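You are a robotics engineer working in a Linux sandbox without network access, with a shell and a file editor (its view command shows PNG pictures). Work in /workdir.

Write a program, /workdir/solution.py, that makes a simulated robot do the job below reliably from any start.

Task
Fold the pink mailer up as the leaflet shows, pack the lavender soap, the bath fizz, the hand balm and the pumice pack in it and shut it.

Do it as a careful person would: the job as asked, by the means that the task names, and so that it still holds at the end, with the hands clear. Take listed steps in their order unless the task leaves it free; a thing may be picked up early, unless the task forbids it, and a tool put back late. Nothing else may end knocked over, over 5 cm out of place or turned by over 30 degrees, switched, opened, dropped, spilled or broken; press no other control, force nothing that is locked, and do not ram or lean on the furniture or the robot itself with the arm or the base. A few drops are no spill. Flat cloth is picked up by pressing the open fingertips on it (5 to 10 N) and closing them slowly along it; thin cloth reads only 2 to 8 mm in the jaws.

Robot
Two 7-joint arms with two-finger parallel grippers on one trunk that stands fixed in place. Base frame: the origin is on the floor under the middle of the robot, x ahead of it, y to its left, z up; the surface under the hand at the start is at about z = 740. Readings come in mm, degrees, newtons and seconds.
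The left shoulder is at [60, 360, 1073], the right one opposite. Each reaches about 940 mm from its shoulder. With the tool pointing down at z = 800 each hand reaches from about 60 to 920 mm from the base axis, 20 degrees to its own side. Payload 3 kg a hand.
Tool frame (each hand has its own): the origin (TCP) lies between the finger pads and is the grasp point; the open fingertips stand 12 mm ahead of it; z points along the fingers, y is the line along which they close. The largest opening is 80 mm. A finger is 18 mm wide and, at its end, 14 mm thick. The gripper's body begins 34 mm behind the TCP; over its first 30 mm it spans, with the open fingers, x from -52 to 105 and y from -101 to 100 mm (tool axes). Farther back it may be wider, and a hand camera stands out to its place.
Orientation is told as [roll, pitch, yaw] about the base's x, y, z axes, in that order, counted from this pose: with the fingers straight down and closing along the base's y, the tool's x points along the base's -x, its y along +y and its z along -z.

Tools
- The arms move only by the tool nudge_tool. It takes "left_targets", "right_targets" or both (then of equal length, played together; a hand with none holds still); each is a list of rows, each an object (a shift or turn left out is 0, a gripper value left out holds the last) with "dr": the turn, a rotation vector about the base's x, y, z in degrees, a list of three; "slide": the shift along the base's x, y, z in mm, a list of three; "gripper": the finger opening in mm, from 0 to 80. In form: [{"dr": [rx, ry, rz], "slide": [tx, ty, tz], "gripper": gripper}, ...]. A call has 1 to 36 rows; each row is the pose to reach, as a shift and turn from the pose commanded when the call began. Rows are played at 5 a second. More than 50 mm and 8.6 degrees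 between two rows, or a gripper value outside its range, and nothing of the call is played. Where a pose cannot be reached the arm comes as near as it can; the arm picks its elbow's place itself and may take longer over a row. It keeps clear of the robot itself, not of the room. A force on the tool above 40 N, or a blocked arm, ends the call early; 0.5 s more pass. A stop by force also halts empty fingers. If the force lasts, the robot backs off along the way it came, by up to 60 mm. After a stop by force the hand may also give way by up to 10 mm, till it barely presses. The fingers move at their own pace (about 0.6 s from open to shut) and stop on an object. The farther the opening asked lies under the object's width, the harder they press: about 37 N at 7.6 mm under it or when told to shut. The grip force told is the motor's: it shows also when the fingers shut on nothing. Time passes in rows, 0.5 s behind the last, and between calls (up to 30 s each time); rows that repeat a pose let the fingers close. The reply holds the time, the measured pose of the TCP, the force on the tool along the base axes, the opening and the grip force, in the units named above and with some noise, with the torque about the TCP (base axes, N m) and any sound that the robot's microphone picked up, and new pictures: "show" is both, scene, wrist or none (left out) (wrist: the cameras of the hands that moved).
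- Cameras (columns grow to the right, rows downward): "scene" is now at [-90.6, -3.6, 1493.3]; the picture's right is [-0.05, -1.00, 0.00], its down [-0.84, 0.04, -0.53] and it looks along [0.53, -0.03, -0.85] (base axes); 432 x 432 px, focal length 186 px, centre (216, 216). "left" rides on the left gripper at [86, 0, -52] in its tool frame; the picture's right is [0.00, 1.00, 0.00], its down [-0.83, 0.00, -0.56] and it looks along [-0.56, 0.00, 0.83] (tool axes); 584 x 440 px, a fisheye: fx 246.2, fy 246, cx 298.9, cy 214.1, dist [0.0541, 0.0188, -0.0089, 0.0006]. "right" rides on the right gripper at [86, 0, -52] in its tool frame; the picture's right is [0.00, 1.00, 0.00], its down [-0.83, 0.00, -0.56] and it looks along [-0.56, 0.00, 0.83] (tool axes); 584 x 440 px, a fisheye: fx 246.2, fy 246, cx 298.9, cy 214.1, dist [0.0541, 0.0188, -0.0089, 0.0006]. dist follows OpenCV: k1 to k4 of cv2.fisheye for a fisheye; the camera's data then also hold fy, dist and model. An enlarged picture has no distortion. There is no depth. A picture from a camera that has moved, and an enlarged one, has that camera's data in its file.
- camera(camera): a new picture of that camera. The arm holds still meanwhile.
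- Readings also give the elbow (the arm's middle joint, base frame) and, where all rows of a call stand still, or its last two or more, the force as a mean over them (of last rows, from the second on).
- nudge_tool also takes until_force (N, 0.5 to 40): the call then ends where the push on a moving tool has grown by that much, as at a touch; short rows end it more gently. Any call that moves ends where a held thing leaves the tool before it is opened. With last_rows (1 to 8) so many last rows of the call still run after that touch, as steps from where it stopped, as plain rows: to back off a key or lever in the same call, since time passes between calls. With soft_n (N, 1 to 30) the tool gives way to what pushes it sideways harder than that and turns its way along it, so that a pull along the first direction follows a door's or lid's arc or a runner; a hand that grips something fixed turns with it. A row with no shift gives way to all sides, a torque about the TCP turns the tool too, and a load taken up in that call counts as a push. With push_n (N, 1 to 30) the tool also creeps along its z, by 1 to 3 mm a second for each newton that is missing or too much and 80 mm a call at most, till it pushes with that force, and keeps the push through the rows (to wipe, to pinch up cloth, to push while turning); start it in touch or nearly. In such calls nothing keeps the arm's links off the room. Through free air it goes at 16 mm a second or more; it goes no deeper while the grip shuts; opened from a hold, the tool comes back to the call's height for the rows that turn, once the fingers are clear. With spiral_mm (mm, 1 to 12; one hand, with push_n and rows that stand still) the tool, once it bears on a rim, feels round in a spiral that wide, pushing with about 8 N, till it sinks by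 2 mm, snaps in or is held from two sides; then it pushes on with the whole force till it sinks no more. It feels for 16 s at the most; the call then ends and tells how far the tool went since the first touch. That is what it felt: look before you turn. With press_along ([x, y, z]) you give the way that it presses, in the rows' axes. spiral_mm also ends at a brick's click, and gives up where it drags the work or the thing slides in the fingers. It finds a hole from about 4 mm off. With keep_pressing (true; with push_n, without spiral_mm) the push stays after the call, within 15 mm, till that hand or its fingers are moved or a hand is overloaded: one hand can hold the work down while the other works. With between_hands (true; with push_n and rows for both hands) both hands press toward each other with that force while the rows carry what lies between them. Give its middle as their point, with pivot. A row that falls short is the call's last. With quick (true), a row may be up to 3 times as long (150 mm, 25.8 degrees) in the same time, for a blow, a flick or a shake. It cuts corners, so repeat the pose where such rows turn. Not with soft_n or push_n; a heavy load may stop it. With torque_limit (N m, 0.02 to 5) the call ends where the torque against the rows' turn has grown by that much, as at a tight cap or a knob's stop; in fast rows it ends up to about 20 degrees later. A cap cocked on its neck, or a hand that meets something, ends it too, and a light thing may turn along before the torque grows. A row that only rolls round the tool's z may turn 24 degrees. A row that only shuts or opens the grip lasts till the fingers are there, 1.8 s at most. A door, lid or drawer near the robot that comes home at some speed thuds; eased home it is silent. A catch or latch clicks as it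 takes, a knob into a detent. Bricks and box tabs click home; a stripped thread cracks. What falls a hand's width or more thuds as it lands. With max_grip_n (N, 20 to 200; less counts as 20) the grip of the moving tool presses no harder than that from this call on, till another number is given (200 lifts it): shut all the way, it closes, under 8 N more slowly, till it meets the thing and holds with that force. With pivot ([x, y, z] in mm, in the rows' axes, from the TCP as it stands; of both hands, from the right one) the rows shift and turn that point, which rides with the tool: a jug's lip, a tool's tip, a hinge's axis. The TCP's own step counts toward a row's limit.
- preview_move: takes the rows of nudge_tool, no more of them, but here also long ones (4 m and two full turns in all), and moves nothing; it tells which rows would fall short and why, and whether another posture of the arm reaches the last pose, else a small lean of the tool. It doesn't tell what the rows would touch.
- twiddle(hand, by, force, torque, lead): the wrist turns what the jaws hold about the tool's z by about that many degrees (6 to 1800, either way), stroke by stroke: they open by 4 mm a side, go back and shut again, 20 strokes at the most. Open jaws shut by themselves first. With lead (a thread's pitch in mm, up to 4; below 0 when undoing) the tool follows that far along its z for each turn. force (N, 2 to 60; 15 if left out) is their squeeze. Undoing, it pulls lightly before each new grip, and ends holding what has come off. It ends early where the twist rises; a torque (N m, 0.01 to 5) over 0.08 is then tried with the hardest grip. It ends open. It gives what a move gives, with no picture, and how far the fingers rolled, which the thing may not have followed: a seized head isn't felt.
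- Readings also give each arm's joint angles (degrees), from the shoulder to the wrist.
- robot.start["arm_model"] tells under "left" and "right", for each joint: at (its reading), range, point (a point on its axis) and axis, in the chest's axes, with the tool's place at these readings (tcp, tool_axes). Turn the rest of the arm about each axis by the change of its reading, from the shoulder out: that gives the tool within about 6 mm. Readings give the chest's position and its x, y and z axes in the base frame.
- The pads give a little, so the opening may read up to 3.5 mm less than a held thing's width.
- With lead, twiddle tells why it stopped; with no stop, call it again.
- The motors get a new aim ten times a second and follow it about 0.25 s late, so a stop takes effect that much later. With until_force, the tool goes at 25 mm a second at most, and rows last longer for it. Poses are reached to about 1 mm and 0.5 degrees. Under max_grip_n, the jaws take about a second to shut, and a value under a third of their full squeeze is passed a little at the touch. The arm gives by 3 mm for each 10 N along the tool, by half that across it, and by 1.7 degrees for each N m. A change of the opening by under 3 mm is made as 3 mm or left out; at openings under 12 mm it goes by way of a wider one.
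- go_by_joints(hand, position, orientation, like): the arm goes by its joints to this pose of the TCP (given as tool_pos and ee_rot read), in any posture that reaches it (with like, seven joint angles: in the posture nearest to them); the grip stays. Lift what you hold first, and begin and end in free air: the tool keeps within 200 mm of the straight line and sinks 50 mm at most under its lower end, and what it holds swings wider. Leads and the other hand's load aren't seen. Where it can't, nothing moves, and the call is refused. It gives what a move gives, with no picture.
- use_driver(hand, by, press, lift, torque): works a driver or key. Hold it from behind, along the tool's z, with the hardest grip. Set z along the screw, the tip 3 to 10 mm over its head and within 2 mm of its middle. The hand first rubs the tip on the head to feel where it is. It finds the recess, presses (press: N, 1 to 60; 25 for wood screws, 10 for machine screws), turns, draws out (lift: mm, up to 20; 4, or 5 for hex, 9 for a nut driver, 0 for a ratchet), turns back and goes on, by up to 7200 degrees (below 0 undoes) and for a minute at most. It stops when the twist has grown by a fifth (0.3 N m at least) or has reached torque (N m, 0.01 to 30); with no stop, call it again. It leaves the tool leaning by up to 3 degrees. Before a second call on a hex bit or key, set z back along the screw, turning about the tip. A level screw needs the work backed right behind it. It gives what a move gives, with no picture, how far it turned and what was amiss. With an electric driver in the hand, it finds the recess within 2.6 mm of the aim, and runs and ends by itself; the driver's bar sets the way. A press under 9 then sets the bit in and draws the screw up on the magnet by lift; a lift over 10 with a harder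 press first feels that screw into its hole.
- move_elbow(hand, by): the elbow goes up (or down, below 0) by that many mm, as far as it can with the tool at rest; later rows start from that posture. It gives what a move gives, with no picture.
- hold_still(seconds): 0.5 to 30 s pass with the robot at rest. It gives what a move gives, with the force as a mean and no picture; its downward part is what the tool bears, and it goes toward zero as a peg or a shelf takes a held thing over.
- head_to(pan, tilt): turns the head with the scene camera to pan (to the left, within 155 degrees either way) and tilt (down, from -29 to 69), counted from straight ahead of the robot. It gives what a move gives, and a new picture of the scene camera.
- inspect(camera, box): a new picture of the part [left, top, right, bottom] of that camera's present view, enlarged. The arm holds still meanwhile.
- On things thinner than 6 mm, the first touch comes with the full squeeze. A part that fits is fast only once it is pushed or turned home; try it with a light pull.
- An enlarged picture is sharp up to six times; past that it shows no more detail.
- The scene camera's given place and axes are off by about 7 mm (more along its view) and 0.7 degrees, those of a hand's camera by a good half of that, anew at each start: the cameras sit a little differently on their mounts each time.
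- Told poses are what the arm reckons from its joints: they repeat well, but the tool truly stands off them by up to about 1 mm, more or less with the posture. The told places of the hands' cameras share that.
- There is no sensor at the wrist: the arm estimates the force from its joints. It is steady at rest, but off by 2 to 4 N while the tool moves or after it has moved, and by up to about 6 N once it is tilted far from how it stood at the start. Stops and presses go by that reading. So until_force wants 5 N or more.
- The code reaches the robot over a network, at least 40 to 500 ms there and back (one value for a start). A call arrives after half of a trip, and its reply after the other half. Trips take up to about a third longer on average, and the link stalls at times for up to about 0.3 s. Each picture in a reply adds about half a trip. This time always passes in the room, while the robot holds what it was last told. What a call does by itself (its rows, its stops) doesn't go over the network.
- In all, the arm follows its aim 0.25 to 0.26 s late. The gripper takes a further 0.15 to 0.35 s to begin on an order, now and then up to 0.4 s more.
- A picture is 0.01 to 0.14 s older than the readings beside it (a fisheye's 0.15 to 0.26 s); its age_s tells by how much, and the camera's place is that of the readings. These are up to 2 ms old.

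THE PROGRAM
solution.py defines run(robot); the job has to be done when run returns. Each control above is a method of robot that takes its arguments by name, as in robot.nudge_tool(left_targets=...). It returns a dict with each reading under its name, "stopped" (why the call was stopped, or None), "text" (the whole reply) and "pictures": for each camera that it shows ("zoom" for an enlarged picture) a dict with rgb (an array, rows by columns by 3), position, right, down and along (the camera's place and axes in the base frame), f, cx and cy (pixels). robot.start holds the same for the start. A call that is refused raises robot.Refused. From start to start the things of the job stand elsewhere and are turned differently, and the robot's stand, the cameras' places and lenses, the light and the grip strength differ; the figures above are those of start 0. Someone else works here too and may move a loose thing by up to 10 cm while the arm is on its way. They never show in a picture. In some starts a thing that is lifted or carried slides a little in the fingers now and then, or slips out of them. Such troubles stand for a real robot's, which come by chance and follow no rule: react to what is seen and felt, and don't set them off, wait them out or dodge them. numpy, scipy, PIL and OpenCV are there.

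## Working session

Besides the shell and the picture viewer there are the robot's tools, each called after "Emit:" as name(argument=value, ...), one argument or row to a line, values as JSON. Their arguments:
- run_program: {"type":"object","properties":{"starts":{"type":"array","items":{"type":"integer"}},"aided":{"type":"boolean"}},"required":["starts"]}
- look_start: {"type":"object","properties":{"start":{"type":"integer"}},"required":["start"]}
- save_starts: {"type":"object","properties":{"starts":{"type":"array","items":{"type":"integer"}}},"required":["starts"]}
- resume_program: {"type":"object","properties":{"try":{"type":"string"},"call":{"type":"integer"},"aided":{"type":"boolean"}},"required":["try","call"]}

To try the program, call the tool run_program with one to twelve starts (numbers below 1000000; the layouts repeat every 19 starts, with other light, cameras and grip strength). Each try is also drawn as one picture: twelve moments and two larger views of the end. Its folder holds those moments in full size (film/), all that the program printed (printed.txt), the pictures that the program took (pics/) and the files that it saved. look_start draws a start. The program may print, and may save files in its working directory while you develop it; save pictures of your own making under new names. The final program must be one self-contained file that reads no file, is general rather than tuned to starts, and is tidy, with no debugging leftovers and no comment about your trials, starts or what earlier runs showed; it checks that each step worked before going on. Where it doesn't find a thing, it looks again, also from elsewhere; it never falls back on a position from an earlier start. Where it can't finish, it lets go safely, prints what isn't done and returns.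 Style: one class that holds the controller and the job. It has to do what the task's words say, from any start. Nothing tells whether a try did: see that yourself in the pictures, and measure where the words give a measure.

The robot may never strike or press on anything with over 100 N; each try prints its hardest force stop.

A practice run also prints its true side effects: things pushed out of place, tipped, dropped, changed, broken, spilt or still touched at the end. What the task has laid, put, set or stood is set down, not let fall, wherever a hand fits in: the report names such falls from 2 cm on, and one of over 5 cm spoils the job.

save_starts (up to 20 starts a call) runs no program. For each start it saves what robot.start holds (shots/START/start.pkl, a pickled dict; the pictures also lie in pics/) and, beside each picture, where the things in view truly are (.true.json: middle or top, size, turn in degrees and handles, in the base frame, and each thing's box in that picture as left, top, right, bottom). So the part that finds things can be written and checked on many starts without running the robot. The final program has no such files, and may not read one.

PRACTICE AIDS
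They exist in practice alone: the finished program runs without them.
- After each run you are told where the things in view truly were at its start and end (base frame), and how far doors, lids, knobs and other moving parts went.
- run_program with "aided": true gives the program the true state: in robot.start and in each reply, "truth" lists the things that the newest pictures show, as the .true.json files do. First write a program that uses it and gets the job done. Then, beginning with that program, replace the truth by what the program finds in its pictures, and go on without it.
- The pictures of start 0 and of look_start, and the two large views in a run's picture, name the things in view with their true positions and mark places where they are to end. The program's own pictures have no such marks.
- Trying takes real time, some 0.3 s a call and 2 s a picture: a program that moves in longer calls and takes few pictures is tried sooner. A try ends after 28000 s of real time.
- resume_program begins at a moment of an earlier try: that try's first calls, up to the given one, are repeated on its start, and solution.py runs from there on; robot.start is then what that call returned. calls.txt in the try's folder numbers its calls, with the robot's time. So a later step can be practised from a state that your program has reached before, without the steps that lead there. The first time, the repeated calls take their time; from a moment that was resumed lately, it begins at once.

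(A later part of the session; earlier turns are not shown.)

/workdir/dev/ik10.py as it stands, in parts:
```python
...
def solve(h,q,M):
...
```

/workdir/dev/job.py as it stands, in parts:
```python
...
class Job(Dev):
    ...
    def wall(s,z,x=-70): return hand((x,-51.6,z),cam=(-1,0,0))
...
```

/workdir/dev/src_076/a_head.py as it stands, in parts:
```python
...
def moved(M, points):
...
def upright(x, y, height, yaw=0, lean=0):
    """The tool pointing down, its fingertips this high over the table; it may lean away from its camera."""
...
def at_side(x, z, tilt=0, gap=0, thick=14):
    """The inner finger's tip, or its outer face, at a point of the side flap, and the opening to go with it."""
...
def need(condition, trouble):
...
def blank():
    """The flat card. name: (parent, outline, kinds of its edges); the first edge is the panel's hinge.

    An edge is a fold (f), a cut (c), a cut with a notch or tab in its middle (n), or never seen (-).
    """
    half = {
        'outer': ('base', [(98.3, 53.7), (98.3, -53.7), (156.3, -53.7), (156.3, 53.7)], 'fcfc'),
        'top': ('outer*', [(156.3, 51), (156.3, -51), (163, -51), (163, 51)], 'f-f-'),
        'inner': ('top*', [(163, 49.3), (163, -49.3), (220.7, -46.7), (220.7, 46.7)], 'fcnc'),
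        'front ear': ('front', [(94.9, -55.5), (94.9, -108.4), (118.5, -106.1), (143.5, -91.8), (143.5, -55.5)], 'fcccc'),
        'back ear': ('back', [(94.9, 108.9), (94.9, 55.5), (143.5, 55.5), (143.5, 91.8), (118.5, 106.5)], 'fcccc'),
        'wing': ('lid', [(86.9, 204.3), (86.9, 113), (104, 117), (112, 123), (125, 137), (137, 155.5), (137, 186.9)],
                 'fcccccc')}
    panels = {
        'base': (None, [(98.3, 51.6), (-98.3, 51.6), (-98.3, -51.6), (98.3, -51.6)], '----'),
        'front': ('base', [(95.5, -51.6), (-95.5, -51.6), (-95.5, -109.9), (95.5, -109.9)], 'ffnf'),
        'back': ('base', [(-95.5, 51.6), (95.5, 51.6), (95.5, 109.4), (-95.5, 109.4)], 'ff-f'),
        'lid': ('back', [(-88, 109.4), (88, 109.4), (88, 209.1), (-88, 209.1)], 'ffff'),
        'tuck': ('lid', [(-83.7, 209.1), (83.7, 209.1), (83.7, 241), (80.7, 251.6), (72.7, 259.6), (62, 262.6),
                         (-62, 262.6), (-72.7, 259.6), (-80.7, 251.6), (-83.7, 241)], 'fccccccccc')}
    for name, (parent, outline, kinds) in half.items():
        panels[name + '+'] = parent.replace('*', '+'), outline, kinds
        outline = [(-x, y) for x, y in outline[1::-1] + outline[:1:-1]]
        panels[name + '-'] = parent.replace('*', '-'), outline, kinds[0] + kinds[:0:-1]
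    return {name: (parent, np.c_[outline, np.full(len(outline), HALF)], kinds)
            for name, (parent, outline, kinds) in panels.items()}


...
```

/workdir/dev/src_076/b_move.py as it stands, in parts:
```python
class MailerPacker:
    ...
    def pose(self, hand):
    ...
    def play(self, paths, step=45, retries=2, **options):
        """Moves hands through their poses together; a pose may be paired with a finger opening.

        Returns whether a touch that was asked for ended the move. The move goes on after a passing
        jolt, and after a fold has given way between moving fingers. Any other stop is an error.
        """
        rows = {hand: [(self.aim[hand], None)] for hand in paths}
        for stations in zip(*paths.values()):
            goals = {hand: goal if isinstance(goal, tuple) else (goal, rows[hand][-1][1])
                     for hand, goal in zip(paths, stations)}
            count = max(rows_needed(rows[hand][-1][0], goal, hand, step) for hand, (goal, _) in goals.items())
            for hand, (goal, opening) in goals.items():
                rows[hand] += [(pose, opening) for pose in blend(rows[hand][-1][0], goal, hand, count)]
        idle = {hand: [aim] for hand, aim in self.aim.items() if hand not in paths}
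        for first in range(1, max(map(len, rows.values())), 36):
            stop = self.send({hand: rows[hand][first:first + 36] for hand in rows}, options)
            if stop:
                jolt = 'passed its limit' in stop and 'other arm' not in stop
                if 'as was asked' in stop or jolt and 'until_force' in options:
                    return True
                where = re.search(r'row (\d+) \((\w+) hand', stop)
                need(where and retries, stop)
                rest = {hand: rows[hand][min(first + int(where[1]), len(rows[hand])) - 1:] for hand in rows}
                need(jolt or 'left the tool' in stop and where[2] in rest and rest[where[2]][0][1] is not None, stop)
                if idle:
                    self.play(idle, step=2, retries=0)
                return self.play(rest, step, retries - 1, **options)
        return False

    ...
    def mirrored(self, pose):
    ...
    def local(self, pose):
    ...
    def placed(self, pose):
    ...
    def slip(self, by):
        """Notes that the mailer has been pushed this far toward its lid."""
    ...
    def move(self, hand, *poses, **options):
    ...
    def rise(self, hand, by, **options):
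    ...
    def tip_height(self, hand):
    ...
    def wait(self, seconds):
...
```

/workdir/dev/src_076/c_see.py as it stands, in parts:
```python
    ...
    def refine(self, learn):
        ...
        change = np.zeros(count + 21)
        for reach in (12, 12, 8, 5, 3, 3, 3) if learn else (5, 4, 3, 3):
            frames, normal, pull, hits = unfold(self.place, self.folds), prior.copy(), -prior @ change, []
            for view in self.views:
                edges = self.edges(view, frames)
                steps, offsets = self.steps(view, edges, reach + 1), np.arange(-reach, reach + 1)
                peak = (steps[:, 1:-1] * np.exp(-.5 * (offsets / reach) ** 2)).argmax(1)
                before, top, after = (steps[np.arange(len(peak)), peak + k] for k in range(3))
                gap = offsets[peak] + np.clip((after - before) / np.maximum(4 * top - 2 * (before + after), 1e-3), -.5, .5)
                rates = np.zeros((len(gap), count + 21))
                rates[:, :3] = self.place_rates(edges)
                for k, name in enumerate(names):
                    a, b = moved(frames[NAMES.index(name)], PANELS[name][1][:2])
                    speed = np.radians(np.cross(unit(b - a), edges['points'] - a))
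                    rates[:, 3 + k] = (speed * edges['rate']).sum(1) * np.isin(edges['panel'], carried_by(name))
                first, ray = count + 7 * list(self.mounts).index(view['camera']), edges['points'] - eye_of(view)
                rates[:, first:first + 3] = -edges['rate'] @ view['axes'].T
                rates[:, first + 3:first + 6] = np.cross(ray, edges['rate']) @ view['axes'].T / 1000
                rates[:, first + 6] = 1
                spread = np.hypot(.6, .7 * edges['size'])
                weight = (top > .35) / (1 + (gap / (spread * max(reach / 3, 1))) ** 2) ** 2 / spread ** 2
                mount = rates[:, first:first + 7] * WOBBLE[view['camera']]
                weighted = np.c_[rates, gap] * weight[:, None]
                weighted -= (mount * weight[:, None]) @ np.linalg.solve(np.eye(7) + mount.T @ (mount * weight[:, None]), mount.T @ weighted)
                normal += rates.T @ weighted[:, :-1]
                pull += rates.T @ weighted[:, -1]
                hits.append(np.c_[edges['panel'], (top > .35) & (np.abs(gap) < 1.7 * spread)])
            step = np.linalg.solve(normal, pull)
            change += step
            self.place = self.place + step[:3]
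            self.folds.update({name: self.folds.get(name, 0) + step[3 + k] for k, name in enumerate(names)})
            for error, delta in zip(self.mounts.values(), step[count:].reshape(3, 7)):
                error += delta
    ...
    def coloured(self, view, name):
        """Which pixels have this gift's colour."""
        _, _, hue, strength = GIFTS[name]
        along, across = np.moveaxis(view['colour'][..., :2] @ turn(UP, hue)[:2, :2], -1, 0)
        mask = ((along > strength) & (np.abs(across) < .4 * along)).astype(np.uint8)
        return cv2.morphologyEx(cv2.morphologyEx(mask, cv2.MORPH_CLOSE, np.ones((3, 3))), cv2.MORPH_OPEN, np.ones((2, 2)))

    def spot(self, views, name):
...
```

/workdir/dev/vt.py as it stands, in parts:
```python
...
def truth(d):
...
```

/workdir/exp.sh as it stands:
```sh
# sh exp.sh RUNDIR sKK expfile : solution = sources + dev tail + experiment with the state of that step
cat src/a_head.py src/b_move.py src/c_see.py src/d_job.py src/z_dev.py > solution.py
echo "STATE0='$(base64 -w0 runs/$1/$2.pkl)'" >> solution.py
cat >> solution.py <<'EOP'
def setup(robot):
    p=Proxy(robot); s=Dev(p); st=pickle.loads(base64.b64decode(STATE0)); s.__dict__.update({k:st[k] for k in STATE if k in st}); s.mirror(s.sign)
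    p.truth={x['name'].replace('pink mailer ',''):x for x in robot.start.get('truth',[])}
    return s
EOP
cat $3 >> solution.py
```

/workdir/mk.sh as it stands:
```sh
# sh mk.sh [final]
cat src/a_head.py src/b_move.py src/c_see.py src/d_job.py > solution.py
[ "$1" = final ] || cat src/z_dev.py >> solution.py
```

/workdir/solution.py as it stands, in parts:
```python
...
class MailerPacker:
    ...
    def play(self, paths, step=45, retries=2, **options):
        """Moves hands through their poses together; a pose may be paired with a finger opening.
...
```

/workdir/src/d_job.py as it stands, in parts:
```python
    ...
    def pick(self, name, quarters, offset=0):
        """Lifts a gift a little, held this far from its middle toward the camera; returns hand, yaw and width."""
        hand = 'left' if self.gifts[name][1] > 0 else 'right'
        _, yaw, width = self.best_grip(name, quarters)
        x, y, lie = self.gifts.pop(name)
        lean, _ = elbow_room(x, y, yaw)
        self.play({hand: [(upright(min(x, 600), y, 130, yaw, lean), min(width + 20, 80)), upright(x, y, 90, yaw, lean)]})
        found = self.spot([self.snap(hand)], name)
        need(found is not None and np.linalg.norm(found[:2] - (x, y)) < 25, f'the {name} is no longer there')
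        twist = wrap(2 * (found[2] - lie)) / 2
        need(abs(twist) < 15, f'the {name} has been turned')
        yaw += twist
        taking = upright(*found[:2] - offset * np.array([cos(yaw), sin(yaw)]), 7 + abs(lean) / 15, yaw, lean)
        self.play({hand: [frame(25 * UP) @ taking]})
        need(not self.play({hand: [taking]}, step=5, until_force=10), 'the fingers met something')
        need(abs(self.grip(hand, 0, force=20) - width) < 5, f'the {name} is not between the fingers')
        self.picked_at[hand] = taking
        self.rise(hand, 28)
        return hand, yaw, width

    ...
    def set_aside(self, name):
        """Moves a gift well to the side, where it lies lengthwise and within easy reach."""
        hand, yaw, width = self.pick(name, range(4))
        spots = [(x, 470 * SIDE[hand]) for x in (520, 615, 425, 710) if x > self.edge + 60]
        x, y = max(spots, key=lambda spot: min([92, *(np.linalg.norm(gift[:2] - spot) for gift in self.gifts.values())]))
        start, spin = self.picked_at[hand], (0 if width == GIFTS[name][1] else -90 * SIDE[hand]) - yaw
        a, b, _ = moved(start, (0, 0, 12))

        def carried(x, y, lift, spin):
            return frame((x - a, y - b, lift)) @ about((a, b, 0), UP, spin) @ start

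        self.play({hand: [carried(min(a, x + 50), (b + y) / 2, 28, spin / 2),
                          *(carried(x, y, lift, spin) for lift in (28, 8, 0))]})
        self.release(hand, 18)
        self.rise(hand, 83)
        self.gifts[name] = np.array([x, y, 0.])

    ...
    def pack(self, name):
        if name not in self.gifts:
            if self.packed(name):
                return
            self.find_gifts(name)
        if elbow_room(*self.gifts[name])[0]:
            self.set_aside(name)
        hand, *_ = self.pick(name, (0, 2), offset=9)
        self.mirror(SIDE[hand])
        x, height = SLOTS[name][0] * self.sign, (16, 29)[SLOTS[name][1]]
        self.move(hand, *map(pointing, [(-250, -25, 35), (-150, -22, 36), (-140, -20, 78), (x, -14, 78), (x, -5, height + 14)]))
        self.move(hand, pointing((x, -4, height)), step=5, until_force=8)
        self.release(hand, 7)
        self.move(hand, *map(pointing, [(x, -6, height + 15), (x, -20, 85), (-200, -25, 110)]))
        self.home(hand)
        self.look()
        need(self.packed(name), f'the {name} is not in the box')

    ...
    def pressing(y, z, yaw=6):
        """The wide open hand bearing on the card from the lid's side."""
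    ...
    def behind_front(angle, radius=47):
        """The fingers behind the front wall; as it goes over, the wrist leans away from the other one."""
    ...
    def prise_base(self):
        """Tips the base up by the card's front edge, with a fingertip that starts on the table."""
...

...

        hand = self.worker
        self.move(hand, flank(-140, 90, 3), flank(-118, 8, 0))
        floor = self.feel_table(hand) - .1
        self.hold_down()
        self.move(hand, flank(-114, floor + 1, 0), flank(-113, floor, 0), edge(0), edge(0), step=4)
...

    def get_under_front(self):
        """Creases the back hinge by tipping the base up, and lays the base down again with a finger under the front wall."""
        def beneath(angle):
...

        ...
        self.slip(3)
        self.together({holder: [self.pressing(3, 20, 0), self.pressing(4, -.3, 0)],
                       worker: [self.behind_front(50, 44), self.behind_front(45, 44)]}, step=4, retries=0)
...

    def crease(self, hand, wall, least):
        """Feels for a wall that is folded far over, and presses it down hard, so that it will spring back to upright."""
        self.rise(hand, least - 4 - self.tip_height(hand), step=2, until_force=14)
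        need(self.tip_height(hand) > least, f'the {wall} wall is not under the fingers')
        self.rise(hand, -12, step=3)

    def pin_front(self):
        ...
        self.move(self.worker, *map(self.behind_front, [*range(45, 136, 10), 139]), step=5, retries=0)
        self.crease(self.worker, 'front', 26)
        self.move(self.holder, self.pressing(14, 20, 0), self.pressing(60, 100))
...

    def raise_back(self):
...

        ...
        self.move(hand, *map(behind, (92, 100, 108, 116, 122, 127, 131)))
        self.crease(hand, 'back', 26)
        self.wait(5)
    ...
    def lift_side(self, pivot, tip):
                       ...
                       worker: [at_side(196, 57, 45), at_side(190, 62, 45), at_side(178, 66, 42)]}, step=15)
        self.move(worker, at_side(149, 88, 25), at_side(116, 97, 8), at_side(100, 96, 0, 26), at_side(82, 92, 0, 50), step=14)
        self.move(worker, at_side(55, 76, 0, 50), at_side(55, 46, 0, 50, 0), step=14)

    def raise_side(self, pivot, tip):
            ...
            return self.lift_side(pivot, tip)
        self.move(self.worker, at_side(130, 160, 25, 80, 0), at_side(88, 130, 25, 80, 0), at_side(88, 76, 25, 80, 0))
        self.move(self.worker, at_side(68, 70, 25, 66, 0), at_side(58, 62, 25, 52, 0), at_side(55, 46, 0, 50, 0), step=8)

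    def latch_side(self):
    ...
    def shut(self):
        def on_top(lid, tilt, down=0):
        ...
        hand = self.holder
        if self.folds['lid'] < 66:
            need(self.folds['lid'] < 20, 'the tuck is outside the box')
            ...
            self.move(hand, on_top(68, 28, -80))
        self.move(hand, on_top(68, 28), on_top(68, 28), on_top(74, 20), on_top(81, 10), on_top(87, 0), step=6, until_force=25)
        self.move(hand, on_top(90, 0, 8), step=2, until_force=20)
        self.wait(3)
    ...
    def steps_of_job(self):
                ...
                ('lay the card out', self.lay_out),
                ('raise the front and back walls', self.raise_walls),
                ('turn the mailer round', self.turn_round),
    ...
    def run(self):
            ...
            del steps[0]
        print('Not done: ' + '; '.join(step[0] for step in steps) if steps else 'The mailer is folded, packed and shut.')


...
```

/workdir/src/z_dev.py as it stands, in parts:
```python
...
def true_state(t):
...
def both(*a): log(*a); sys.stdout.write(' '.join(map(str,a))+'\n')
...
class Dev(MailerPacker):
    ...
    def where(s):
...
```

```bash
cd /workdir; grep "f07" runs/078_start54/log.txt | cut -c1-200; cat > dev/e2.py <<'E'
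def run(robot):
    s=setup(robot)
    def show(tag):
        r=s.reply; tp,tf=true_state(s.robot.truth); both(tag,'t%.1f'%r['time'],*['%s tip%s F%s T%s q%s'%(h[0],np.round(moved(s.local(s.pose(h)),(0,0,12)),1),np.round(r[h+'_wrist_force'],1),np.round(r[h+'_wrist_torque'],2),np.round(r[h+'_joint angles'],1).tolist()) for h in (s.holder,)],None if tp is None else np.round(tp,1),tf.get('front'),tf.get('back'))
    # place from the worker's pose
    M=s.pose(s.worker)@np.linalg.inv(s.mirrored(s.behind_front(45,44))); s.place=np.array([M[0,3],M[1,3],np.degrees(np.arctan2(M[1,0],M[0,0]))]); s.slip(-2)
    show('start')
    try:
        for k in range(3): s.wait(.5); show('wait')
        for a in (45,47,50,53,56,60,65):
            s.move(s.worker, s.behind_front(a), step=5, retries=0); show(a)
    except RuntimeError as e: both(s.reply['text']); show('stop')
E
sh exp.sh 078_start54 s03 dev/e2.py
```

```text
# f07 get_under_front:955 ok=1 seen 0.85 n586 cpu0.2 at[453 68 -181] err[0.3 1.7 -0.0] 
```

Emit:
resume_program(
  try="078_start54",
  call=107,
  aided=true,
)

```text
start 54: the program ran to its end; ended at 151 s after 9 calls; force stops 1, the hardest at 40 N; side effects: gift box is still touched; gift box front is still touched; picture: runs/079_start54/film.png
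truly, at the start (base frame, mm): pink mailer middle [491.0, -85.0, 741.0], turned -154.0 degrees; lavender soap middle [367.0, 335.0, 749.0], turned -147.0 degrees; pink mailer inside top [493.0, -89.0, 743.0], turned -154.0 degrees; bath fizz middle [636.0, 137.0, 749.0], turned -174.0 degrees; hand balm middle [341.0, -428.0, 749.0], turned 168.0 degrees; pumice pack middle [483.0, -463.0, 749.0], turned -64.0 degrees; pink mailer left front ear middle [562.0, 37.0, 741.0], turned to -0.0 degrees (shut 90.0, open 0.0); pink mailer right lid wing middle [463.0, -276.0, 741.0], turned to 0.0 degrees (shut 90.0, open 0.0); pink mailer front wall middle [456.0, -13.0, 741.0], turned to 0.0 degrees (shut 90.0, open 0.0); pink mailer tuck flap middle [593.0, -297.0, 741.0], turned to -0.0 degrees (shut 90.0, open 0.0); pink mailer lid middle [560.0, -229.0, 741.0], turned to -0.0 degrees (shut 90.0, open 0.0); pink mailer right back ear middle [420.0, -207.0, 741.0], turned to 0.0 degrees (shut 90.0, open 0.0); pink mailer back wall middle [526.0, -158.0, 741.0], turned to -0.0 degrees (shut 90.0, open 0.0); pink mailer left outer wall middle [606.0, -30.0, 741.0], turned to -0.0 degrees (shut 90.0, open 0.0); pink mailer left wall top middle [635.0, -16.0, 741.0], turned to -0.0 degrees (shut 90.0, open 0.0); pink mailer left inner wall middle [663.0, -2.0, 741.0], turned to -0.0 degrees (shut 90.0, open 0.0)
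truly, at the end (base frame, mm): pink mailer middle [453.0, 52.0, 744.0], turned 178.0 degrees; lavender soap middle [516.0, 470.0, 749.0], turned -180.0 degrees; pink mailer inside top [453.0, 48.0, 745.0], turned 178.0 degrees; bath fizz middle [611.0, 470.0, 749.0], turned 180.0 degrees; hand balm middle [610.0, -470.0, 749.0], turned 180.0 degrees; pumice pack middle [483.0, -463.0, 749.0], turned -64.0 degrees; pink mailer front wall middle [456.0, 122.0, 768.0], turned to 47.1 degrees (shut 90.0, open 0.0); pink mailer back wall middle [450.0, -28.0, 748.0], turned to 16.1 degrees (shut 90.0, open 0.0); pink mailer left front ear middle [573.0, 116.0, 767.0], turned to 0.0 degrees (shut 90.0, open 0.0); pink mailer right outer wall middle [326.0, 57.0, 744.0], turned to 0.6 degrees (shut 90.0, open 0.0); pink mailer right front ear middle [339.0, 126.0, 767.0], turned to 0.0 degrees (shut 90.0, open 0.0); pink mailer right back ear middle [333.0, -22.0, 748.0], turned to 0.1 degrees (shut 90.0, open 0.0); pink mailer left outer wall middle [581.0, 47.0, 744.0], turned to 0.6 degrees (shut 90.0, open 0.0); pink mailer left back ear middle [567.0, -31.0, 748.0], turned to 0.0 degrees (shut 90.0, open 0.0); pink mailer right wall top middle [294.0, 58.0, 744.0], turned to 0.0 degrees (shut 90.0, open 0.0); pink mailer lid middle [447.0, -105.0, 767.0], turned to 0.1 degrees (shut 90.0, open 0.0)
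truly, parts that move: pink mailer left front ear turns from 90 (shut) to 0 (open) degrees: -0 at the start, -0 to -0 on the way, 0 at the end; pink mailer right lid wing turns from 90 (shut) to 0 (open) degrees: 0 at the start, 0 to 0.1 on the way, 0.1 at the end; pink mailer front wall turns from 90 (shut) to 0 (open) degrees: 0 at the start, 0 to 52 on the way, 47.1 at the end; pink mailer tuck flap turns from 90 (shut) to 0 (open) degrees: -0 at the start, -0 to -0 on the way, 0 at the end; pink mailer lid turns from 90 (shut) to 0 (open) degrees: -0 at the start, -0 to 0.3 on the way, 0.1 at the end; pink mailer right back ear turns from 90 (shut) to 0 (open) degrees: 0 at the start, 0 to 0.1 on the way, 0.1 at the end; pink mailer back wall turns from 90 (shut) to 0 (open) degrees: -0 at the start, -0 to 54.8 on the way, 16.1 at the end; pink mailer left outer wall turns from 90 (shut) to 0 (open) degrees: -0 at the start, -0 to 3.2 on the way, 0.6 at the end
start t142.9 r tip[-8.9  4.6  7.2] F[ 0.2  4.2 17.7] T[-0.16  0.25  0.03] q[19.6, 39.3, 30.3, 126.2, 55.4, 0.4, -103.0] [453.6  56.8 178.3] 44.4 15.5
wait t143.9 r tip[-8.9  4.6  7.1] F[ 0.1  3.6 18. ] T[-0.14  0.27  0.02] q[19.8, 39.3, 30.1, 126.2, 55.4, 0.4, -102.9] [453.6  56.8 178.3] 44.4 15.5
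wait t145.0 r tip[-8.9  4.6  7.1] F[ 0.4  3.9 17.9] T[-0.16  0.3   0.03] q[19.7, 39.3, 30.1, 126.2, 55.4, 0.4, -102.9] [453.6  56.8 178.3] 44.4 15.5
wait t146.1 r tip[-8.9  4.6  7.1] F[ 0.1  3.3 18. ] T[-0.11  0.26  0.03] q[19.7, 39.2, 30.1, 126.2, 55.4, 0.4, -102.9] [453.6  56.8 178.3] 44.4 15.5
45 t146.8 r tip[-8.9  4.8  7.1] F[ 0.1  3.1 17.8] T[-0.04  0.31 -0.02] q[19.7, 39.3, 30.2, 126.2, 55.4, 0.4, -103.0] [453.6  56.8 178.3] 43.3 15.5
47 t147.6 r tip[-8.9  4.8  7. ] F[ 0.2  3.7 18.1] T[-0.08  0.26 -0.01] q[19.7, 39.3, 30.2, 126.2, 55.4, 0.4, -103.0] [453.6  56.8 178.3] 44.3 15.5
50 t148.4 r tip[-8.9  4.8  7. ] F[-0.4  3.3 18. ] T[-0.07  0.26 -0.01] q[19.7, 39.3, 30.2, 126.2, 55.4, 0.4, -103.0] [453.6  56.8 178.3] 46.9 15.5
53 t149.1 r tip[-8.9  4.8  7. ] F[ 0.1  3.3 17.9] T[-0.06  0.29  0.01] q[19.7, 39.3, 30.2, 126.2, 55.4, 0.4, -103.0] [453.6  56.6 178.3] 49.2 15.5
56 t149.9 r tip[-8.9  4.8  7. ] F[ 0.1  3.4 17.7] T[-0.06  0.27 -0.01] q[19.7, 39.3, 30.2, 126.2, 55.4, 0.4, -103.0] [453.6  56.4 178.3] 52.0 15.5
time: 151.0
left_tool_pos: [489.3, 150.9, 787.6]
left_ee_rot: [-4.6, -37.9, -88.4]
left_wrist_force: [2.5, 3.3, -1.2]
left_wrist_torque: [-0.08, 0.11, -0.22]
left_width: 0.0
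left_gripper_force: 30.1
left_joint angles: [-52.1, 54.2, 56.2, 142.2, -27.0, 11.8, -70.0]
left_elbow: [288.1, 541.1, 1220.8]
right_tool_pos: [443.8, 51.5, 760.2]
right_ee_rot: [-0.1, -26.0, 88.3]
right_wrist_force: [-0.6, 0.2, 5.9]
right_wrist_torque: [0.08, 0.06, -0.09]
right_width: 79.8
right_gripper_force: 0.0
right_joint angles: [19.8, 38.7, 30.0, 126.6, 55.4, 0.5, -102.4]
right_elbow: [284.0, -234.9, 1275.0]
left joints allow a turn about the tool's z of: [170.0, -250.0]
chest position: [0.0, 0.1, 1073.0]
chest axes: [[1.0, 0.0, 0.0], [0.0, 1.0, -0.0001], [0.0, 0.0001, 1.0]]
head pan, tilt: [-0.1, 52.0]
stops so far: 1, the hardest at 40 N
stopped in row 1 (right hand): the force on the tool passed its limit at 40 N (the readings are from after the stop); the commanded pose is now the measured one
stop t151.0 r tip[-9.   5.7  9.4] F[-0.6  0.2  5.9] T[ 0.08  0.06 -0.09] q[19.8, 38.7, 30.0, 126.6, 55.4, 0.5, -102.4] [453.2  51.8 177.7] 47.1 16.1
```

```bash
cd /workdir; cat > dev/e2.py <<'E'
def run(robot):
    s=setup(robot)
    def show(tag):
        r=s.reply; tp,tf=true_state(s.robot.truth); both(tag,'t%.1f'%r['time'],*['%s tip%s F%s'%(h[0],np.round(moved(s.local(s.pose(h)),(0,0,12)),1),np.round(r[h+'_wrist_force'],1)) for h in (s.holder,s.worker)],None if tp is None else np.round(tp,1),s.robot.truth['pink mailer']['centre'][2],tf.get('front'),tf.get('back'))
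    M=s.pose(s.worker)@np.linalg.inv(s.mirrored(s.behind_front(45,44))); s.place=np.array([M[0,3],M[1,3],np.degrees(np.arctan2(M[1,0],M[0,0]))])
    s.aim[s.holder]=s.placed(s.pressing(4,-.3,0)); s.slip(-2)
    show('start')
    for z in (2.7,-.3,2.7):
        try:
            s.move(s.holder,s.pressing(6,z,0)); show('z %.1f'%z)
            for k in range(3):
                s.move(s.worker, *map(s.behind_front,(45,55,65,75,65,55,45)), step=5, retries=0); show(k)
        except RuntimeError as e: both(e); show('stop')
E
sh exp.sh 078_start54 s03 dev/e2.py
```

```text
(no output)
```

Emit:
resume_program(
  try="078_start54",
  call=107,
  aided=true,
)

```text
start 54: the program ran to its end; ended at 174 s after 12 calls; force stops 0; side effects: gift box is still touched; gift box front is still touched; gift box lid is still touched; picture: runs/080_start54/film.png
truly, at the start (base frame, mm): pink mailer middle [491.0, -85.0, 741.0], turned -154.0 degrees; lavender soap middle [367.0, 335.0, 749.0], turned -147.0 degrees; pink mailer inside top [493.0, -89.0, 743.0], turned -154.0 degrees; bath fizz middle [636.0, 137.0, 749.0], turned -174.0 degrees; hand balm middle [341.0, -428.0, 749.0], turned 168.0 degrees; pumice pack middle [483.0, -463.0, 749.0], turned -64.0 degrees; pink mailer left front ear middle [562.0, 37.0, 741.0], turned to -0.0 degrees (shut 90.0, open 0.0); pink mailer right lid wing middle [463.0, -276.0, 741.0], turned to 0.0 degrees (shut 90.0, open 0.0); pink mailer front wall middle [456.0, -13.0, 741.0], turned to 0.0 degrees (shut 90.0, open 0.0); pink mailer tuck flap middle [593.0, -297.0, 741.0], turned to -0.0 degrees (shut 90.0, open 0.0); pink mailer lid middle [560.0, -229.0, 741.0], turned to -0.0 degrees (shut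 90.0, open 0.0); pink mailer right back ear middle [420.0, -207.0, 741.0], turned to 0.0 degrees (shut 90.0, open 0.0); pink mailer back wall middle [526.0, -158.0, 741.0], turned to -0.0 degrees (shut 90.0, open 0.0); pink mailer left outer wall middle [606.0, -30.0, 741.0], turned to -0.0 degrees (shut 90.0, open 0.0); pink mailer left wall top middle [635.0, -16.0, 741.0], turned to -0.0 degrees (shut 90.0, open 0.0); pink mailer left inner wall middle [663.0, -2.0, 741.0], turned to -0.0 degrees (shut 90.0, open 0.0)
truly, at the end (base frame, mm): pink mailer middle [454.0, 54.0, 741.0], turned 178.0 degrees; lavender soap middle [516.0, 470.0, 749.0], turned -180.0 degrees; pink mailer inside top [454.0, 50.0, 743.0], turned 178.0 degrees; hand balm middle [610.0, -470.0, 749.0], turned 180.0 degrees; pumice pack middle [483.0, -463.0, 749.0], turned -64.0 degrees; pink mailer front wall middle [457.0, 127.0, 761.0], turned to 41.5 degrees (shut 90.0, open 0.0); pink mailer back wall middle [451.0, -25.0, 749.0], turned to 15.8 degrees (shut 90.0, open 0.0); pink mailer left front ear middle [574.0, 122.0, 760.0], turned to 0.0 degrees (shut 90.0, open 0.0); pink mailer right outer wall middle [327.0, 59.0, 742.0], turned to 0.6 degrees (shut 90.0, open 0.0); pink mailer right back ear middle [334.0, -19.0, 749.0], turned to 0.1 degrees (shut 90.0, open 0.0); pink mailer right front ear middle [340.0, 131.0, 760.0], turned to 0.0 degrees (shut 90.0, open 0.0); pink mailer left outer wall middle [582.0, 50.0, 742.0], turned to 0.6 degrees (shut 90.0, open 0.0); pink mailer right wall top middle [295.0, 60.0, 742.0], turned to 0.0 degrees (shut 90.0, open 0.0); pink mailer lid middle [449.0, -101.0, 771.0], turned to 0.1 degrees (shut 90.0, open 0.0); pink mailer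 left wall top middle [614.0, 49.0, 742.0], turned to 0.0 degrees (shut 90.0, open 0.0); pink mailer right lid wing middle [341.0, -97.0, 771.0], turned to 0.1 degrees (shut 90.0, open 0.0)
truly, parts that move: pink mailer left front ear turns from 90 (shut) to 0 (open) degrees: -0 at the start, -0 to -0 on the way, 0 at the end; pink mailer right lid wing turns from 90 (shut) to 0 (open) degrees: 0 at the start, 0 to 0.1 on the way, 0.1 at the end; pink mailer front wall turns from 90 (shut) to 0 (open) degrees: 0 at the start, 0 to 44.4 on the way, 41.5 at the end; pink mailer tuck flap turns from 90 (shut) to 0 (open) degrees: -0 at the start, -0 to -0 on the way, -0 at the end; pink mailer lid turns from 90 (shut) to 0 (open) degrees: -0 at the start, -0 to 0.1 on the way, 0.1 at the end; pink mailer right back ear turns from 90 (shut) to 0 (open) degrees: 0 at the start, 0 to 0.1 on the way, 0.1 at the end; pink mailer back wall turns from 90 (shut) to 0 (open) degrees: -0 at the start, -0 to 15.8 on the way, 15.8 at the end; pink mailer left outer wall turns from 90 (shut) to 0 (open) degrees: -0 at the start, -0 to 0.7 on the way, 0.6 at the end
start t142.9 r tip[-8.9  4.6  7.2] F[ 0.2  4.2 17.7] l tip[ 34.  -87.4  25.8] F[ 0.5  4.1 -1.4] [453.6  56.8 178.3] 741.0 44.4 15.5
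z 2.7 t143.7 r tip[-9.2  5.4  7.3] F[ 1.2  2.8 12.9] l tip[ 33.9 -87.   25.6] F[ 0.5  3.  -1.9] [453.6  55.8 178.3] 742.0 43.7 15.6
0 t146.8 r tip[-9.2  6.1  7.1] F[ 0.4  0.1 11.9] l tip[ 33.9 -91.2  28.8] F[ 1.   0.7 -0.3] [453.6  55.2 178.3] 741.0 42.0 15.7
1 t150.0 r tip[-8.9  6.4  7.2] F[ 0.2  0.3 11.8] l tip[ 33.7 -91.2  29. ] F[0.5 2.8 0.7] [454.   54.6 178.3] 741.0 41.9 15.8
2 t153.2 r tip[-8.8  6.5  7.1] F[ 0.4 -0.7 12.1] l tip[ 33.9 -90.9  29. ] F[ 0.9 -0.4  1. ] [454.   54.6 178.3] 741.0 41.9 15.8
z -0.3 t153.9 r tip[-8.8  6.5  7. ] F[-1.  -0.3 18.2] l tip[ 33.9 -91.   29. ] F[ 0.9 -0.3  0.6] [454.   54.6 178.3] 741.0 41.9 15.7
0 t157.1 r tip[-8.7  6.5  7.1] F[-0.8  0.  17.5] l tip[ 34.1 -91.2  29.3] F[0.5 1.9 1. ] [454.   54.6 177.7] 741.0 41.9 15.7
1 t160.3 r tip[-8.7  6.5  7. ] F[-1.1 -0.5 18.1] l tip[ 33.9 -91.3  29.1] F[1.  0.1 0.4] [454.   54.6 177.7] 741.0 41.6 15.7
2 t163.4 r tip[-8.7  6.5  7. ] F[-0.8 -0.7 17.9] l tip[ 33.8 -91.2  29.3] F[0.6 0.  0. ] [454.   54.6 177.7] 741.0 41.9 15.7
z 2.7 t164.2 r tip[-8.7  6.5  7.1] F[-0.2  0.4 13. ] l tip[ 34.  -91.2  29.3] F[ 0.4  0.1 -0.4] [454.   54.6 177.7] 741.0 41.9 15.7
0 t167.4 r tip[-8.5  6.6  7.1] F[ 0.   0.5 13.4] l tip[ 34.1 -90.8  29.1] F[ 1.8  1.2 -1. ] [454.2  54.4 177.7] 741.0 42.0 15.8
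1 t170.5 r tip[-8.5  6.6  7.1] F[-0.5  0.4 13.9] l tip[ 33.9 -91.   29.7] F[2.4 1.  0.4] [454.2  54.4 177.7] 741.0 42.1 15.8
2 t173.7 r tip[-8.5  6.6  7.1] F[-0.3 -0.4 14. ] l tip[ 34.3 -91.   29. ] F[2.1 1.  0. ] [454.2  54.4 177.7] 741.0 41.7 15.8
```

```bash
cd /workdir; for d in runs/078_start*; do echo "--- $d"; grep "crease:" $d/log.txt | tail -2 | cut -c1-140; grep "raise_walls" $d/log.txt | grep "^#" | cut -c1-200; done; grep -h "left the tool" runs/07[5-8]_start*/log.txt | grep -v FAILED | awk '{print $3,$4,$5,$6,$10}' | sort | uniq -c | sort -k2 | head -60
```

```text
--- runs/078_start38
167 t236 crease:977 R[35 26 35.9] F[-2 5 6] w0.0 box[4 4 0 2] fr=139 ba=135 li=-14 fe-=-8 TOUCH
168 t238 crease:979 R[35 24 32.9] F[-1 2 23] w0.0 box[4 4 0 2] fr=139 ba=139 li=-21 fe-=-7 be-=-5 be+=-5 
# f10 raise_walls:1021 ok=1 seen 0.85 n559 cpu0.8 at[532 35 175] err[0.1 1.1 -0.0] fr=85/85(0.8) ba=78/79(0.8) li=-8/-10(0.3)
--- runs/078_start39
 94 t179 crease:977 R[33 26 35.4] F[2 6 6] w0.0 box[4 3 0 1] fr=145 ba=134 li=-13 fe-=-26 TOUCH
 95 t180 crease:979 R[34 22 31.5] F[0 2 23] w0.0 box[4 3 0 1] ba=140 fr=146 li=-23 fe-=-25 be-=-6 be+=-6 
# f07 raise_walls:1021 ok=1 seen 0.80 n462 cpu0.8 at[455 37 -181] err[0.2 -0.2 -0.1] fr=87/90(0.6) ba=79/79(0.8) li=-9/-11(0.2)
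--- runs/078_start41
 95 t155 crease:977 L[33 26 37.1] F[0 6 8] w0.0 box[4 3 0 1] fr=146 ba=133 li=-12 fe+=-26 fe-=-26 TOUCH
 96 t156 crease:979 L[34 23 33.2] F[-1 2 25] w0.0 box[4 3 0 1] ba=138 fr=146 li=-21 fe+=-26 be+=-4 be-=-4 
# f07 raise_walls:1021 ok=1 seen 0.70 n521 cpu0.7 at[469 -39 1] err[-0.0 -0.0 0.1] fr=82/90(0.3) ba=78/78(0.8) li=-9/-9(0.2)
--- runs/078_start42
104 t196 crease:977 R[35 26 35.7] F[1 5 6] w0.0 box[2 1 0 1] ba=133 fr=143 li=-13 fe-=-17 TOUCH
105 t198 crease:979 R[35 22 32.2] F[1 -0 24] w0.0 box[2 1 0 1] ba=139 fr=142 li=-22 fe-=-16 be-=-4 be+=-4 
# f07 raise_walls:1021 ok=1 seen 0.78 n506 cpu0.8 at[454 36 -184] err[0.3 -0.6 0.1] fr=84/87(0.4) ba=77/78(0.8) li=-9/-10(0.2)
--- runs/078_start43
103 t186 crease:977 L[34 24 34.9] F[2 4 5] w0.0 box[4 -1 0 1] fr=142 ba=133 li=-16 fe+=-14 TOUCH
104 t187 crease:979 L[34 22 31.2] F[1 1 21] w0.0 box[4 -1 0 1] ba=138 fr=142 li=-24 fe+=-13 be+=-3 be-=-3 
# f07 raise_walls:1021 ok=1 seen 0.76 n550 cpu0.8 at[502 -53 6] err[1.0 0.4 0.1] fr=84/86(0.4) ba=77/?(0.8) li=-10/-11(0.1)
--- runs/078_start45
123 t226 crease:977 R[34 26 36.7] F[3 4 7] w0.0 box[3 1 0 1] ba=132 fr=145 li=-11 fe-=-24 TOUCH
124 t228 crease:979 R[34 23 32.1] F[-1 2 24] w0.0 box[3 1 0 1] ba=138 fr=145 li=-21 fe-=-24 be-=-3 be+=-3 
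# f08 raise_walls:1021 ok=1 seen 0.78 n499 cpu0.7 at[477 49 176] err[0.2 -1.0 0.0] fr=87/89(0.6) ba=77/78(0.8) li=-8/-9(0.1)
--- runs/078_start47
170 t275 crease:977 R[34 26 36.2] F[-2 6 5] w0.0 box[3 -2 0 1] fr=145 ba=130 li=-13 fe-=-24 fe+=-24 TOUCH
171 t277 crease:979 R[34 23 30.9] F[-0 1 19] w0.0 box[3 -2 0 1] ba=136 fr=145 li=-23 fe-=-22 fe+=-22 
# f12 raise_walls:1021 ok=1 seen 0.84 n471 cpu0.6 at[458 26 -183] err[0.0 -0.9 0.1] fr=88/88(0.6) ba=75/76(0.8) li=-8/-10(0.2)
--- runs/078_start50
112 t164 crease:977 R[34 26 35.7] F[-0 5 6] w0.0 box[3 1 0 1] fr=142 ba=133 li=-13 fe-=-15 TOUCH
113 t166 crease:979 R[34 22 31.7] F[-0 2 22] w0.0 box[3 1 0 1] ba=139 fr=142 li=-23 fe-=-14 be-=-4 be+=-4 
# f08 raise_walls:1021 ok=1 seen 0.76 n511 cpu0.8 at[461 47 175] err[0.1 0.5 -0.1] fr=86/86(0.6) ba=78/78(0.8) li=-9/-11(0.2)
--- runs/078_start51
 94 t152 crease:977 R[35 26 36.2] F[0 5 4] w0.0 box[5 2 0 1] fr=146 ba=133 li=-13 fe-=-28 fe+=-28 TOUCH
 95 t154 crease:979 R[35 22 32.4] F[-1 1 21] w0.0 box[5 2 0 1] fr=146 ba=138 li=-22 fe-=-27 be-=-4 fe+=-27 
# f07 raise_walls:1021 ok=1 seen 0.80 n532 cpu0.8 at[560 40 -180] err[-1.2 0.7 0.3] fr=87/90(0.6) ba=78/?(0.8) li=-9/-10(0.3)
--- runs/078_start52
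143 t270 crease:977 L[34 26 35.5] F[-2 8 5] w0.0 box[2 -4 0 1] ba=130 fr=143 li=-11 fe+=-20 TOUCH
144 t272 crease:979 L[34 24 29.9] F[-4 5 19] w0.0 box[2 -4 0 1] ba=136 fr=143 li=-22 fe+=-18 
# f11 raise_walls:1021 ok=1 seen 0.77 n490 cpu0.7 at[462 -38 8] err[0.9 0.4 0.0] fr=86/87(0.7) ba=76/76(0.8) li=-8/-9(0.2)
--- runs/078_start54
142 t212 crease:977 R[34 24 36.9] F[-0 6 6] w0.0 box[1 -0 0 1] ba=132 fr=144 li=-14 fe-=-20 TOUCH
143 t213 crease:979 R[34 22 31.9] F[-2 2 22] w0.0 box[1 -0 0 1] ba=138 fr=144 li=-24 fe-=-18 be-=-3 be+=-3 
# f10 raise_walls:1021 ok=1 seen 0.75 n495 cpu0.8 at[451 40 -184] err[0.6 1.5 0.0] fr=85/87(0.4) ba=76/78(0.8) li=-9/-11(0.2)
--- runs/078_start55
131 t197 crease:977 L[34 28 35.9] F[1 9 5] w0.0 box[7 7 0 3] fr=141 ba=137 li=-11 fe+=-15 be+=-3 be-=-3 TOUCH
132 t198 crease:979 L[34 24 32.3] F[-1 6 22] w0.0 box[7 7 0 3] fr=141 ba=142 li=-20 fe+=-15 be+=-9 be-=-9 
# f08 raise_walls:1021 ok=1 seen 0.70 n525 cpu0.8 at[476 -26 2] err[-0.3 0.4 -0.3] fr=83/88(0.4) ba=81/81(0.7) li=-8/-9(0.1)
      1 home:440 R[328 -43 279.6] w29.6
      1 latch_side:1148 L[87 -10 23.0] w25.5
      1 latch_side:1148 L[87 -9 22.4] w27.3
      1 latch_side:1148 R[87 -10 23.0] w27.0
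      1 latch_side:1154 R[94 -10 14.9] w9.6
      1 latch_side:1154 R[94 -10 21.3] w9.2
      1 latch_side:1161 L[85 -11 21.4] w27.2
      1 latch_side:1161 L[87 -10 22.5] w26.9
      1 latch_side:1161 L[87 -11 22.9] w26.0
      1 latch_side:1161 R[86 -11 21.0] w27.2
      1 latch_side:1161 R[87 -10 22.0] w27.0
      1 latch_side:1161 R[87 -10 22.4] w26.7
      1 latch_side:1161 R[87 -10 22.4] w26.9
      1 latch_side:1164 L[85 -10 20.5] w27.3
      1 latch_side:1164 L[86 -12 19.2] w27.3
      1 latch_side:1164 R[85 -12 20.0] w27.4
      1 latch_side:1164 R[86 -10 22.1] w26.9
      1 latch_side:1164 R[87 -11 22.7] w27.2
      1 latch_side:1165 L[87 -11 17.3] w25.9
      1 latch_side:1167 L[93 -9 18.6] w10.1
      1 pack:839 L[-212 -25 35.0] w0.0
      1 pack:839 L[-253 -22 34.4] w18.2
      1 pack:839 L[-312 -7 34.8] w26.9
      1 pack:839 L[-393 122 34.4] w18.2
      1 pack:839 L[-395 125 35.6] w18.2
      1 pack:839 L[-460 41 34.8] w23.5
      1 pack:839 R[-339 -4 35.7] w28.1
      1 pick:786 L[-470 138 35.0] w35.4
      1 set_aside:804 L[-230 -142 34.9] w29.4
      1 set_aside:804 L[149 -237 35.4] w15.0
      1 set_aside:804 L[324 -178 35.4] w0.0
      1 set_aside:804 R[331 -247 35.3] w6.5
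      1 tuck_in:1277 L[-29 -17 98.3] w38.3
      1 tuck_in:1277 L[-29 -18 98.0] w38.3
      1 tuck_in:1278 L[-29 -20 92.2] w38.1
      1 tuck_in:1281 L[-29 -16 98.7] w39.9
      1 tuck_in:1284 R[118 86 55.7] w80.0
```

```bash
cd /workdir; mkdir -p dev/src_078; cp src/*.py dev/src_078/; python3 - <<'E'
import re
def sub(path, a, b):
    s=open(path).read(); assert s.count(a)==1,(path,a,s.count(a)); open(path,'w').write(s.replace(a,b))
J='src/d_job.py'; B='src/b_move.py'
sub(J,"self.pressing(4, -.3, 0)],","self.pressing(4, 1.7, 0)],")
sub(J,'''    def crease(self, hand, wall, least):
        """Feels for a wall that is folded far over, and presses it down hard, so that it will spring back to upright."""
        self.rise(hand, least - 4 - self.tip_height(hand), step=2, until_force=14)
        need(self.tip_height(hand) > least, f'the {wall} wall is not under the fingers')
        self.rise(hand, -12, step=3)
''','''    def crease(self, hand, wall, force):
        """Feels for a wall that is folded far over, and presses it down, so that it will spring back to upright."""
        self.rise(hand, 22 - self.tip_height(hand), step=2, until_force=14)
        need(self.tip_height(hand) > 24.5, f'the {wall} wall is not under the fingers')
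        for _ in range(2):
            self.rise(hand, -np.clip((force - self.reply[hand + '_wrist_force'][2]) / 1.7, 0, 10), step=3)
''')
sub(J,"self.crease(self.worker, 'front', 26)","self.crease(self.worker, 'front', 31)")
sub(J,"self.crease(hand, 'back', 26)","self.crease(hand, 'back', 24)")
sub(J,"if self.folds['lid'] < 66:","if self.folds['lid'] < 58:")
sub(J,"('raise the front and back walls', self.raise_walls),","('raise the front and back walls', self.raise_walls, 8),")
sub(B,'''                rest = {hand: rows[hand][min(first + int(where[1]), len(rows[hand])) - 1:] for hand in rows}
                need(jolt or 'left the tool' in stop and where[2] in rest and rest[where[2]][0][1] is not None, stop)
''','''                laden = where[2] in self.picked_at or self.held and where[2] == self.holder
                need(jolt or 'left the tool' in stop and not laden, stop)
                rest = {hand: rows[hand][min(first + int(where[1]), len(rows[hand])) - 1:] for hand in rows}
''')
sub(B,"jolt, and after a fold has given way between moving fingers. Any other stop is an error.","jolt, and after a fold has given way between fingers that carry nothing. Any other stop is an error.")
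E
sh mk.sh final; awk 'length>120{print FILENAME":"FNR": "length}' src/[a-d]*.py
```

```text
src/a_head.py:180: 122
src/c_see.py:129: 123
src/c_see.py:144: 140
src/c_see.py:224: 122
src/d_job.py:27: 121
src/d_job.py:49: 121
src/d_job.py:91: 128
src/d_job.py:200: 125
src/d_job.py:391: 126
src/d_job.py:406: 121
src/d_job.py:551: 126
src/d_job.py:597: 121
```

```bash
cd /workdir; python3 - <<'E'
def sub(path, a, b):
    s=open(path).read(); assert s.count(a)==1,(path,a,s.count(a)); open(path,'w').write(s.replace(a,b))
A='src/a_head.py'; C='src/c_see.py'; J='src/d_job.py'
sub(A,"""(118.5, -106.1), (143.5, -91.8), (143.5, -55.5)], 'fcccc'),""","""(118.5, -106.1), (143.5, -91.8), (143.5, -55.5)],
                      'fcccc'),""")
sub(C,"""                gap = offsets[peak] + np.clip((after - before) / np.maximum(4 * top - 2 * (before + after), 1e-3), -.5, .5)
""","""                bend = np.maximum(4 * top - 2 * (before + after), 1e-3)
                gap = offsets[peak] + np.clip((after - before) / bend, -.5, .5)
""")
sub(C,"""                weighted = np.c_[rates, gap] * weight[:, None]
                weighted -= (mount * weight[:, None]) @ np.linalg.solve(np.eye(7) + mount.T @ (mount * weight[:, None]), mount.T @ weighted)
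""","""                weighted, wobble = np.c_[rates, gap] * weight[:, None], mount * weight[:, None]
                weighted -= wobble @ np.linalg.solve(np.eye(7) + mount.T @ wobble, mount.T @ weighted)
""")
sub(C,"""        return cv2.morphologyEx(cv2.morphologyEx(mask, cv2.MORPH_CLOSE, np.ones((3, 3))), cv2.MORPH_OPEN, np.ones((2, 2)))
""","""        mask = cv2.morphologyEx(mask, cv2.MORPH_CLOSE, np.ones((3, 3)))
        return cv2.morphologyEx(mask, cv2.MORPH_OPEN, np.ones((2, 2)))
""")
sub(J,"""        self.play({hand: [(upright(min(x, 600), y, 130, yaw, lean), min(width + 20, 80)), upright(x, y, 90, yaw, lean)]})
""","""        above = upright(min(x, 600), y, 130, yaw, lean)
        self.play({hand: [(above, min(width + 20, 80)), upright(x, y, 90, yaw, lean)]})
""")
sub(J,"""        x, y = max(spots, key=lambda spot: min([92, *(np.linalg.norm(gift[:2] - spot) for gift in self.gifts.values())]))
""","""        others = [gift[:2] for gift in self.gifts.values()]
        x, y = max(spots, key=lambda spot: min([92, *(np.linalg.norm(other - spot) for other in others)]))
""")
sub(J,"""        self.move(hand, *map(pointing, [(-250, -25, 35), (-150, -22, 36), (-140, -20, 78), (x, -14, 78), (x, -5, height + 14)]))
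""","""        way = (-250, -25, 35), (-150, -22, 36), (-140, -20, 78), (x, -14, 78), (x, -5, height + 14)
        self.move(hand, *map(pointing, way))
""")
sub(J,'''"""Creases the back hinge by tipping the base up, and lays the base down again with a finger under the front wall."""''','''"""Creases the back hinge by tipping the base up, and lays it down again with a finger under the front wall."""''')
sub(J,"""        self.move(worker, at_side(149, 88, 25), at_side(116, 97, 8), at_side(100, 96, 0, 26), at_side(82, 92, 0, 50), step=14)
""","""        self.move(worker, at_side(149, 88, 25), at_side(116, 97, 8), at_side(100, 96, 0, 26), at_side(82, 92, 0, 50),
                  step=14)
""")
sub(J,"""        self.move(self.worker, at_side(130, 160, 25, 80, 0), at_side(88, 130, 25, 80, 0), at_side(88, 76, 25, 80, 0))
        self.move(self.worker, at_side(68, 70, 25, 66, 0), at_side(58, 62, 25, 52, 0), at_side(55, 46, 0, 50, 0), step=8)
""","""        hand = self.worker
        self.move(hand, at_side(130, 160, 25, 80, 0), at_side(88, 130, 25, 80, 0), at_side(88, 76, 25, 80, 0))
        self.move(hand, at_side(68, 70, 25, 66, 0), at_side(58, 62, 25, 52, 0), at_side(55, 46, 0, 50, 0), step=8)
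""")
sub(J,"""on_top(81, 10), on_top(87, 0), step=6, until_force=25)""","""on_top(81, 10), on_top(87, 0),
                  step=6, until_force=25)""")
sub(J,"""        print('Not done: ' + '; '.join(step[0] for step in steps) if steps else 'The mailer is folded, packed and shut.')
""","""        left = '; '.join(step[0] for step in steps)
        print(f'Not done: {left}' if left else 'The mailer is folded, packed and shut.')
""")
E
sh mk.sh final; awk 'length>120{print FILENAME":"FNR": "length}' src/[a-d]*.py; python3 dev/mock.py 2>&1 | tail -8; sh mk.sh; python3 -c "import ast;ast.parse(open('solution.py').read())"
```

```text
Could not shut the lid: the lid is not down
Could not shut the lid: the lid is not down
Could not shut the lid: the lid is not down
Could not shut the lid: the lid is not down
Could not shut the lid: the lid is not down
Not done: shut the lid
mock: 400 calls, 712 s
```

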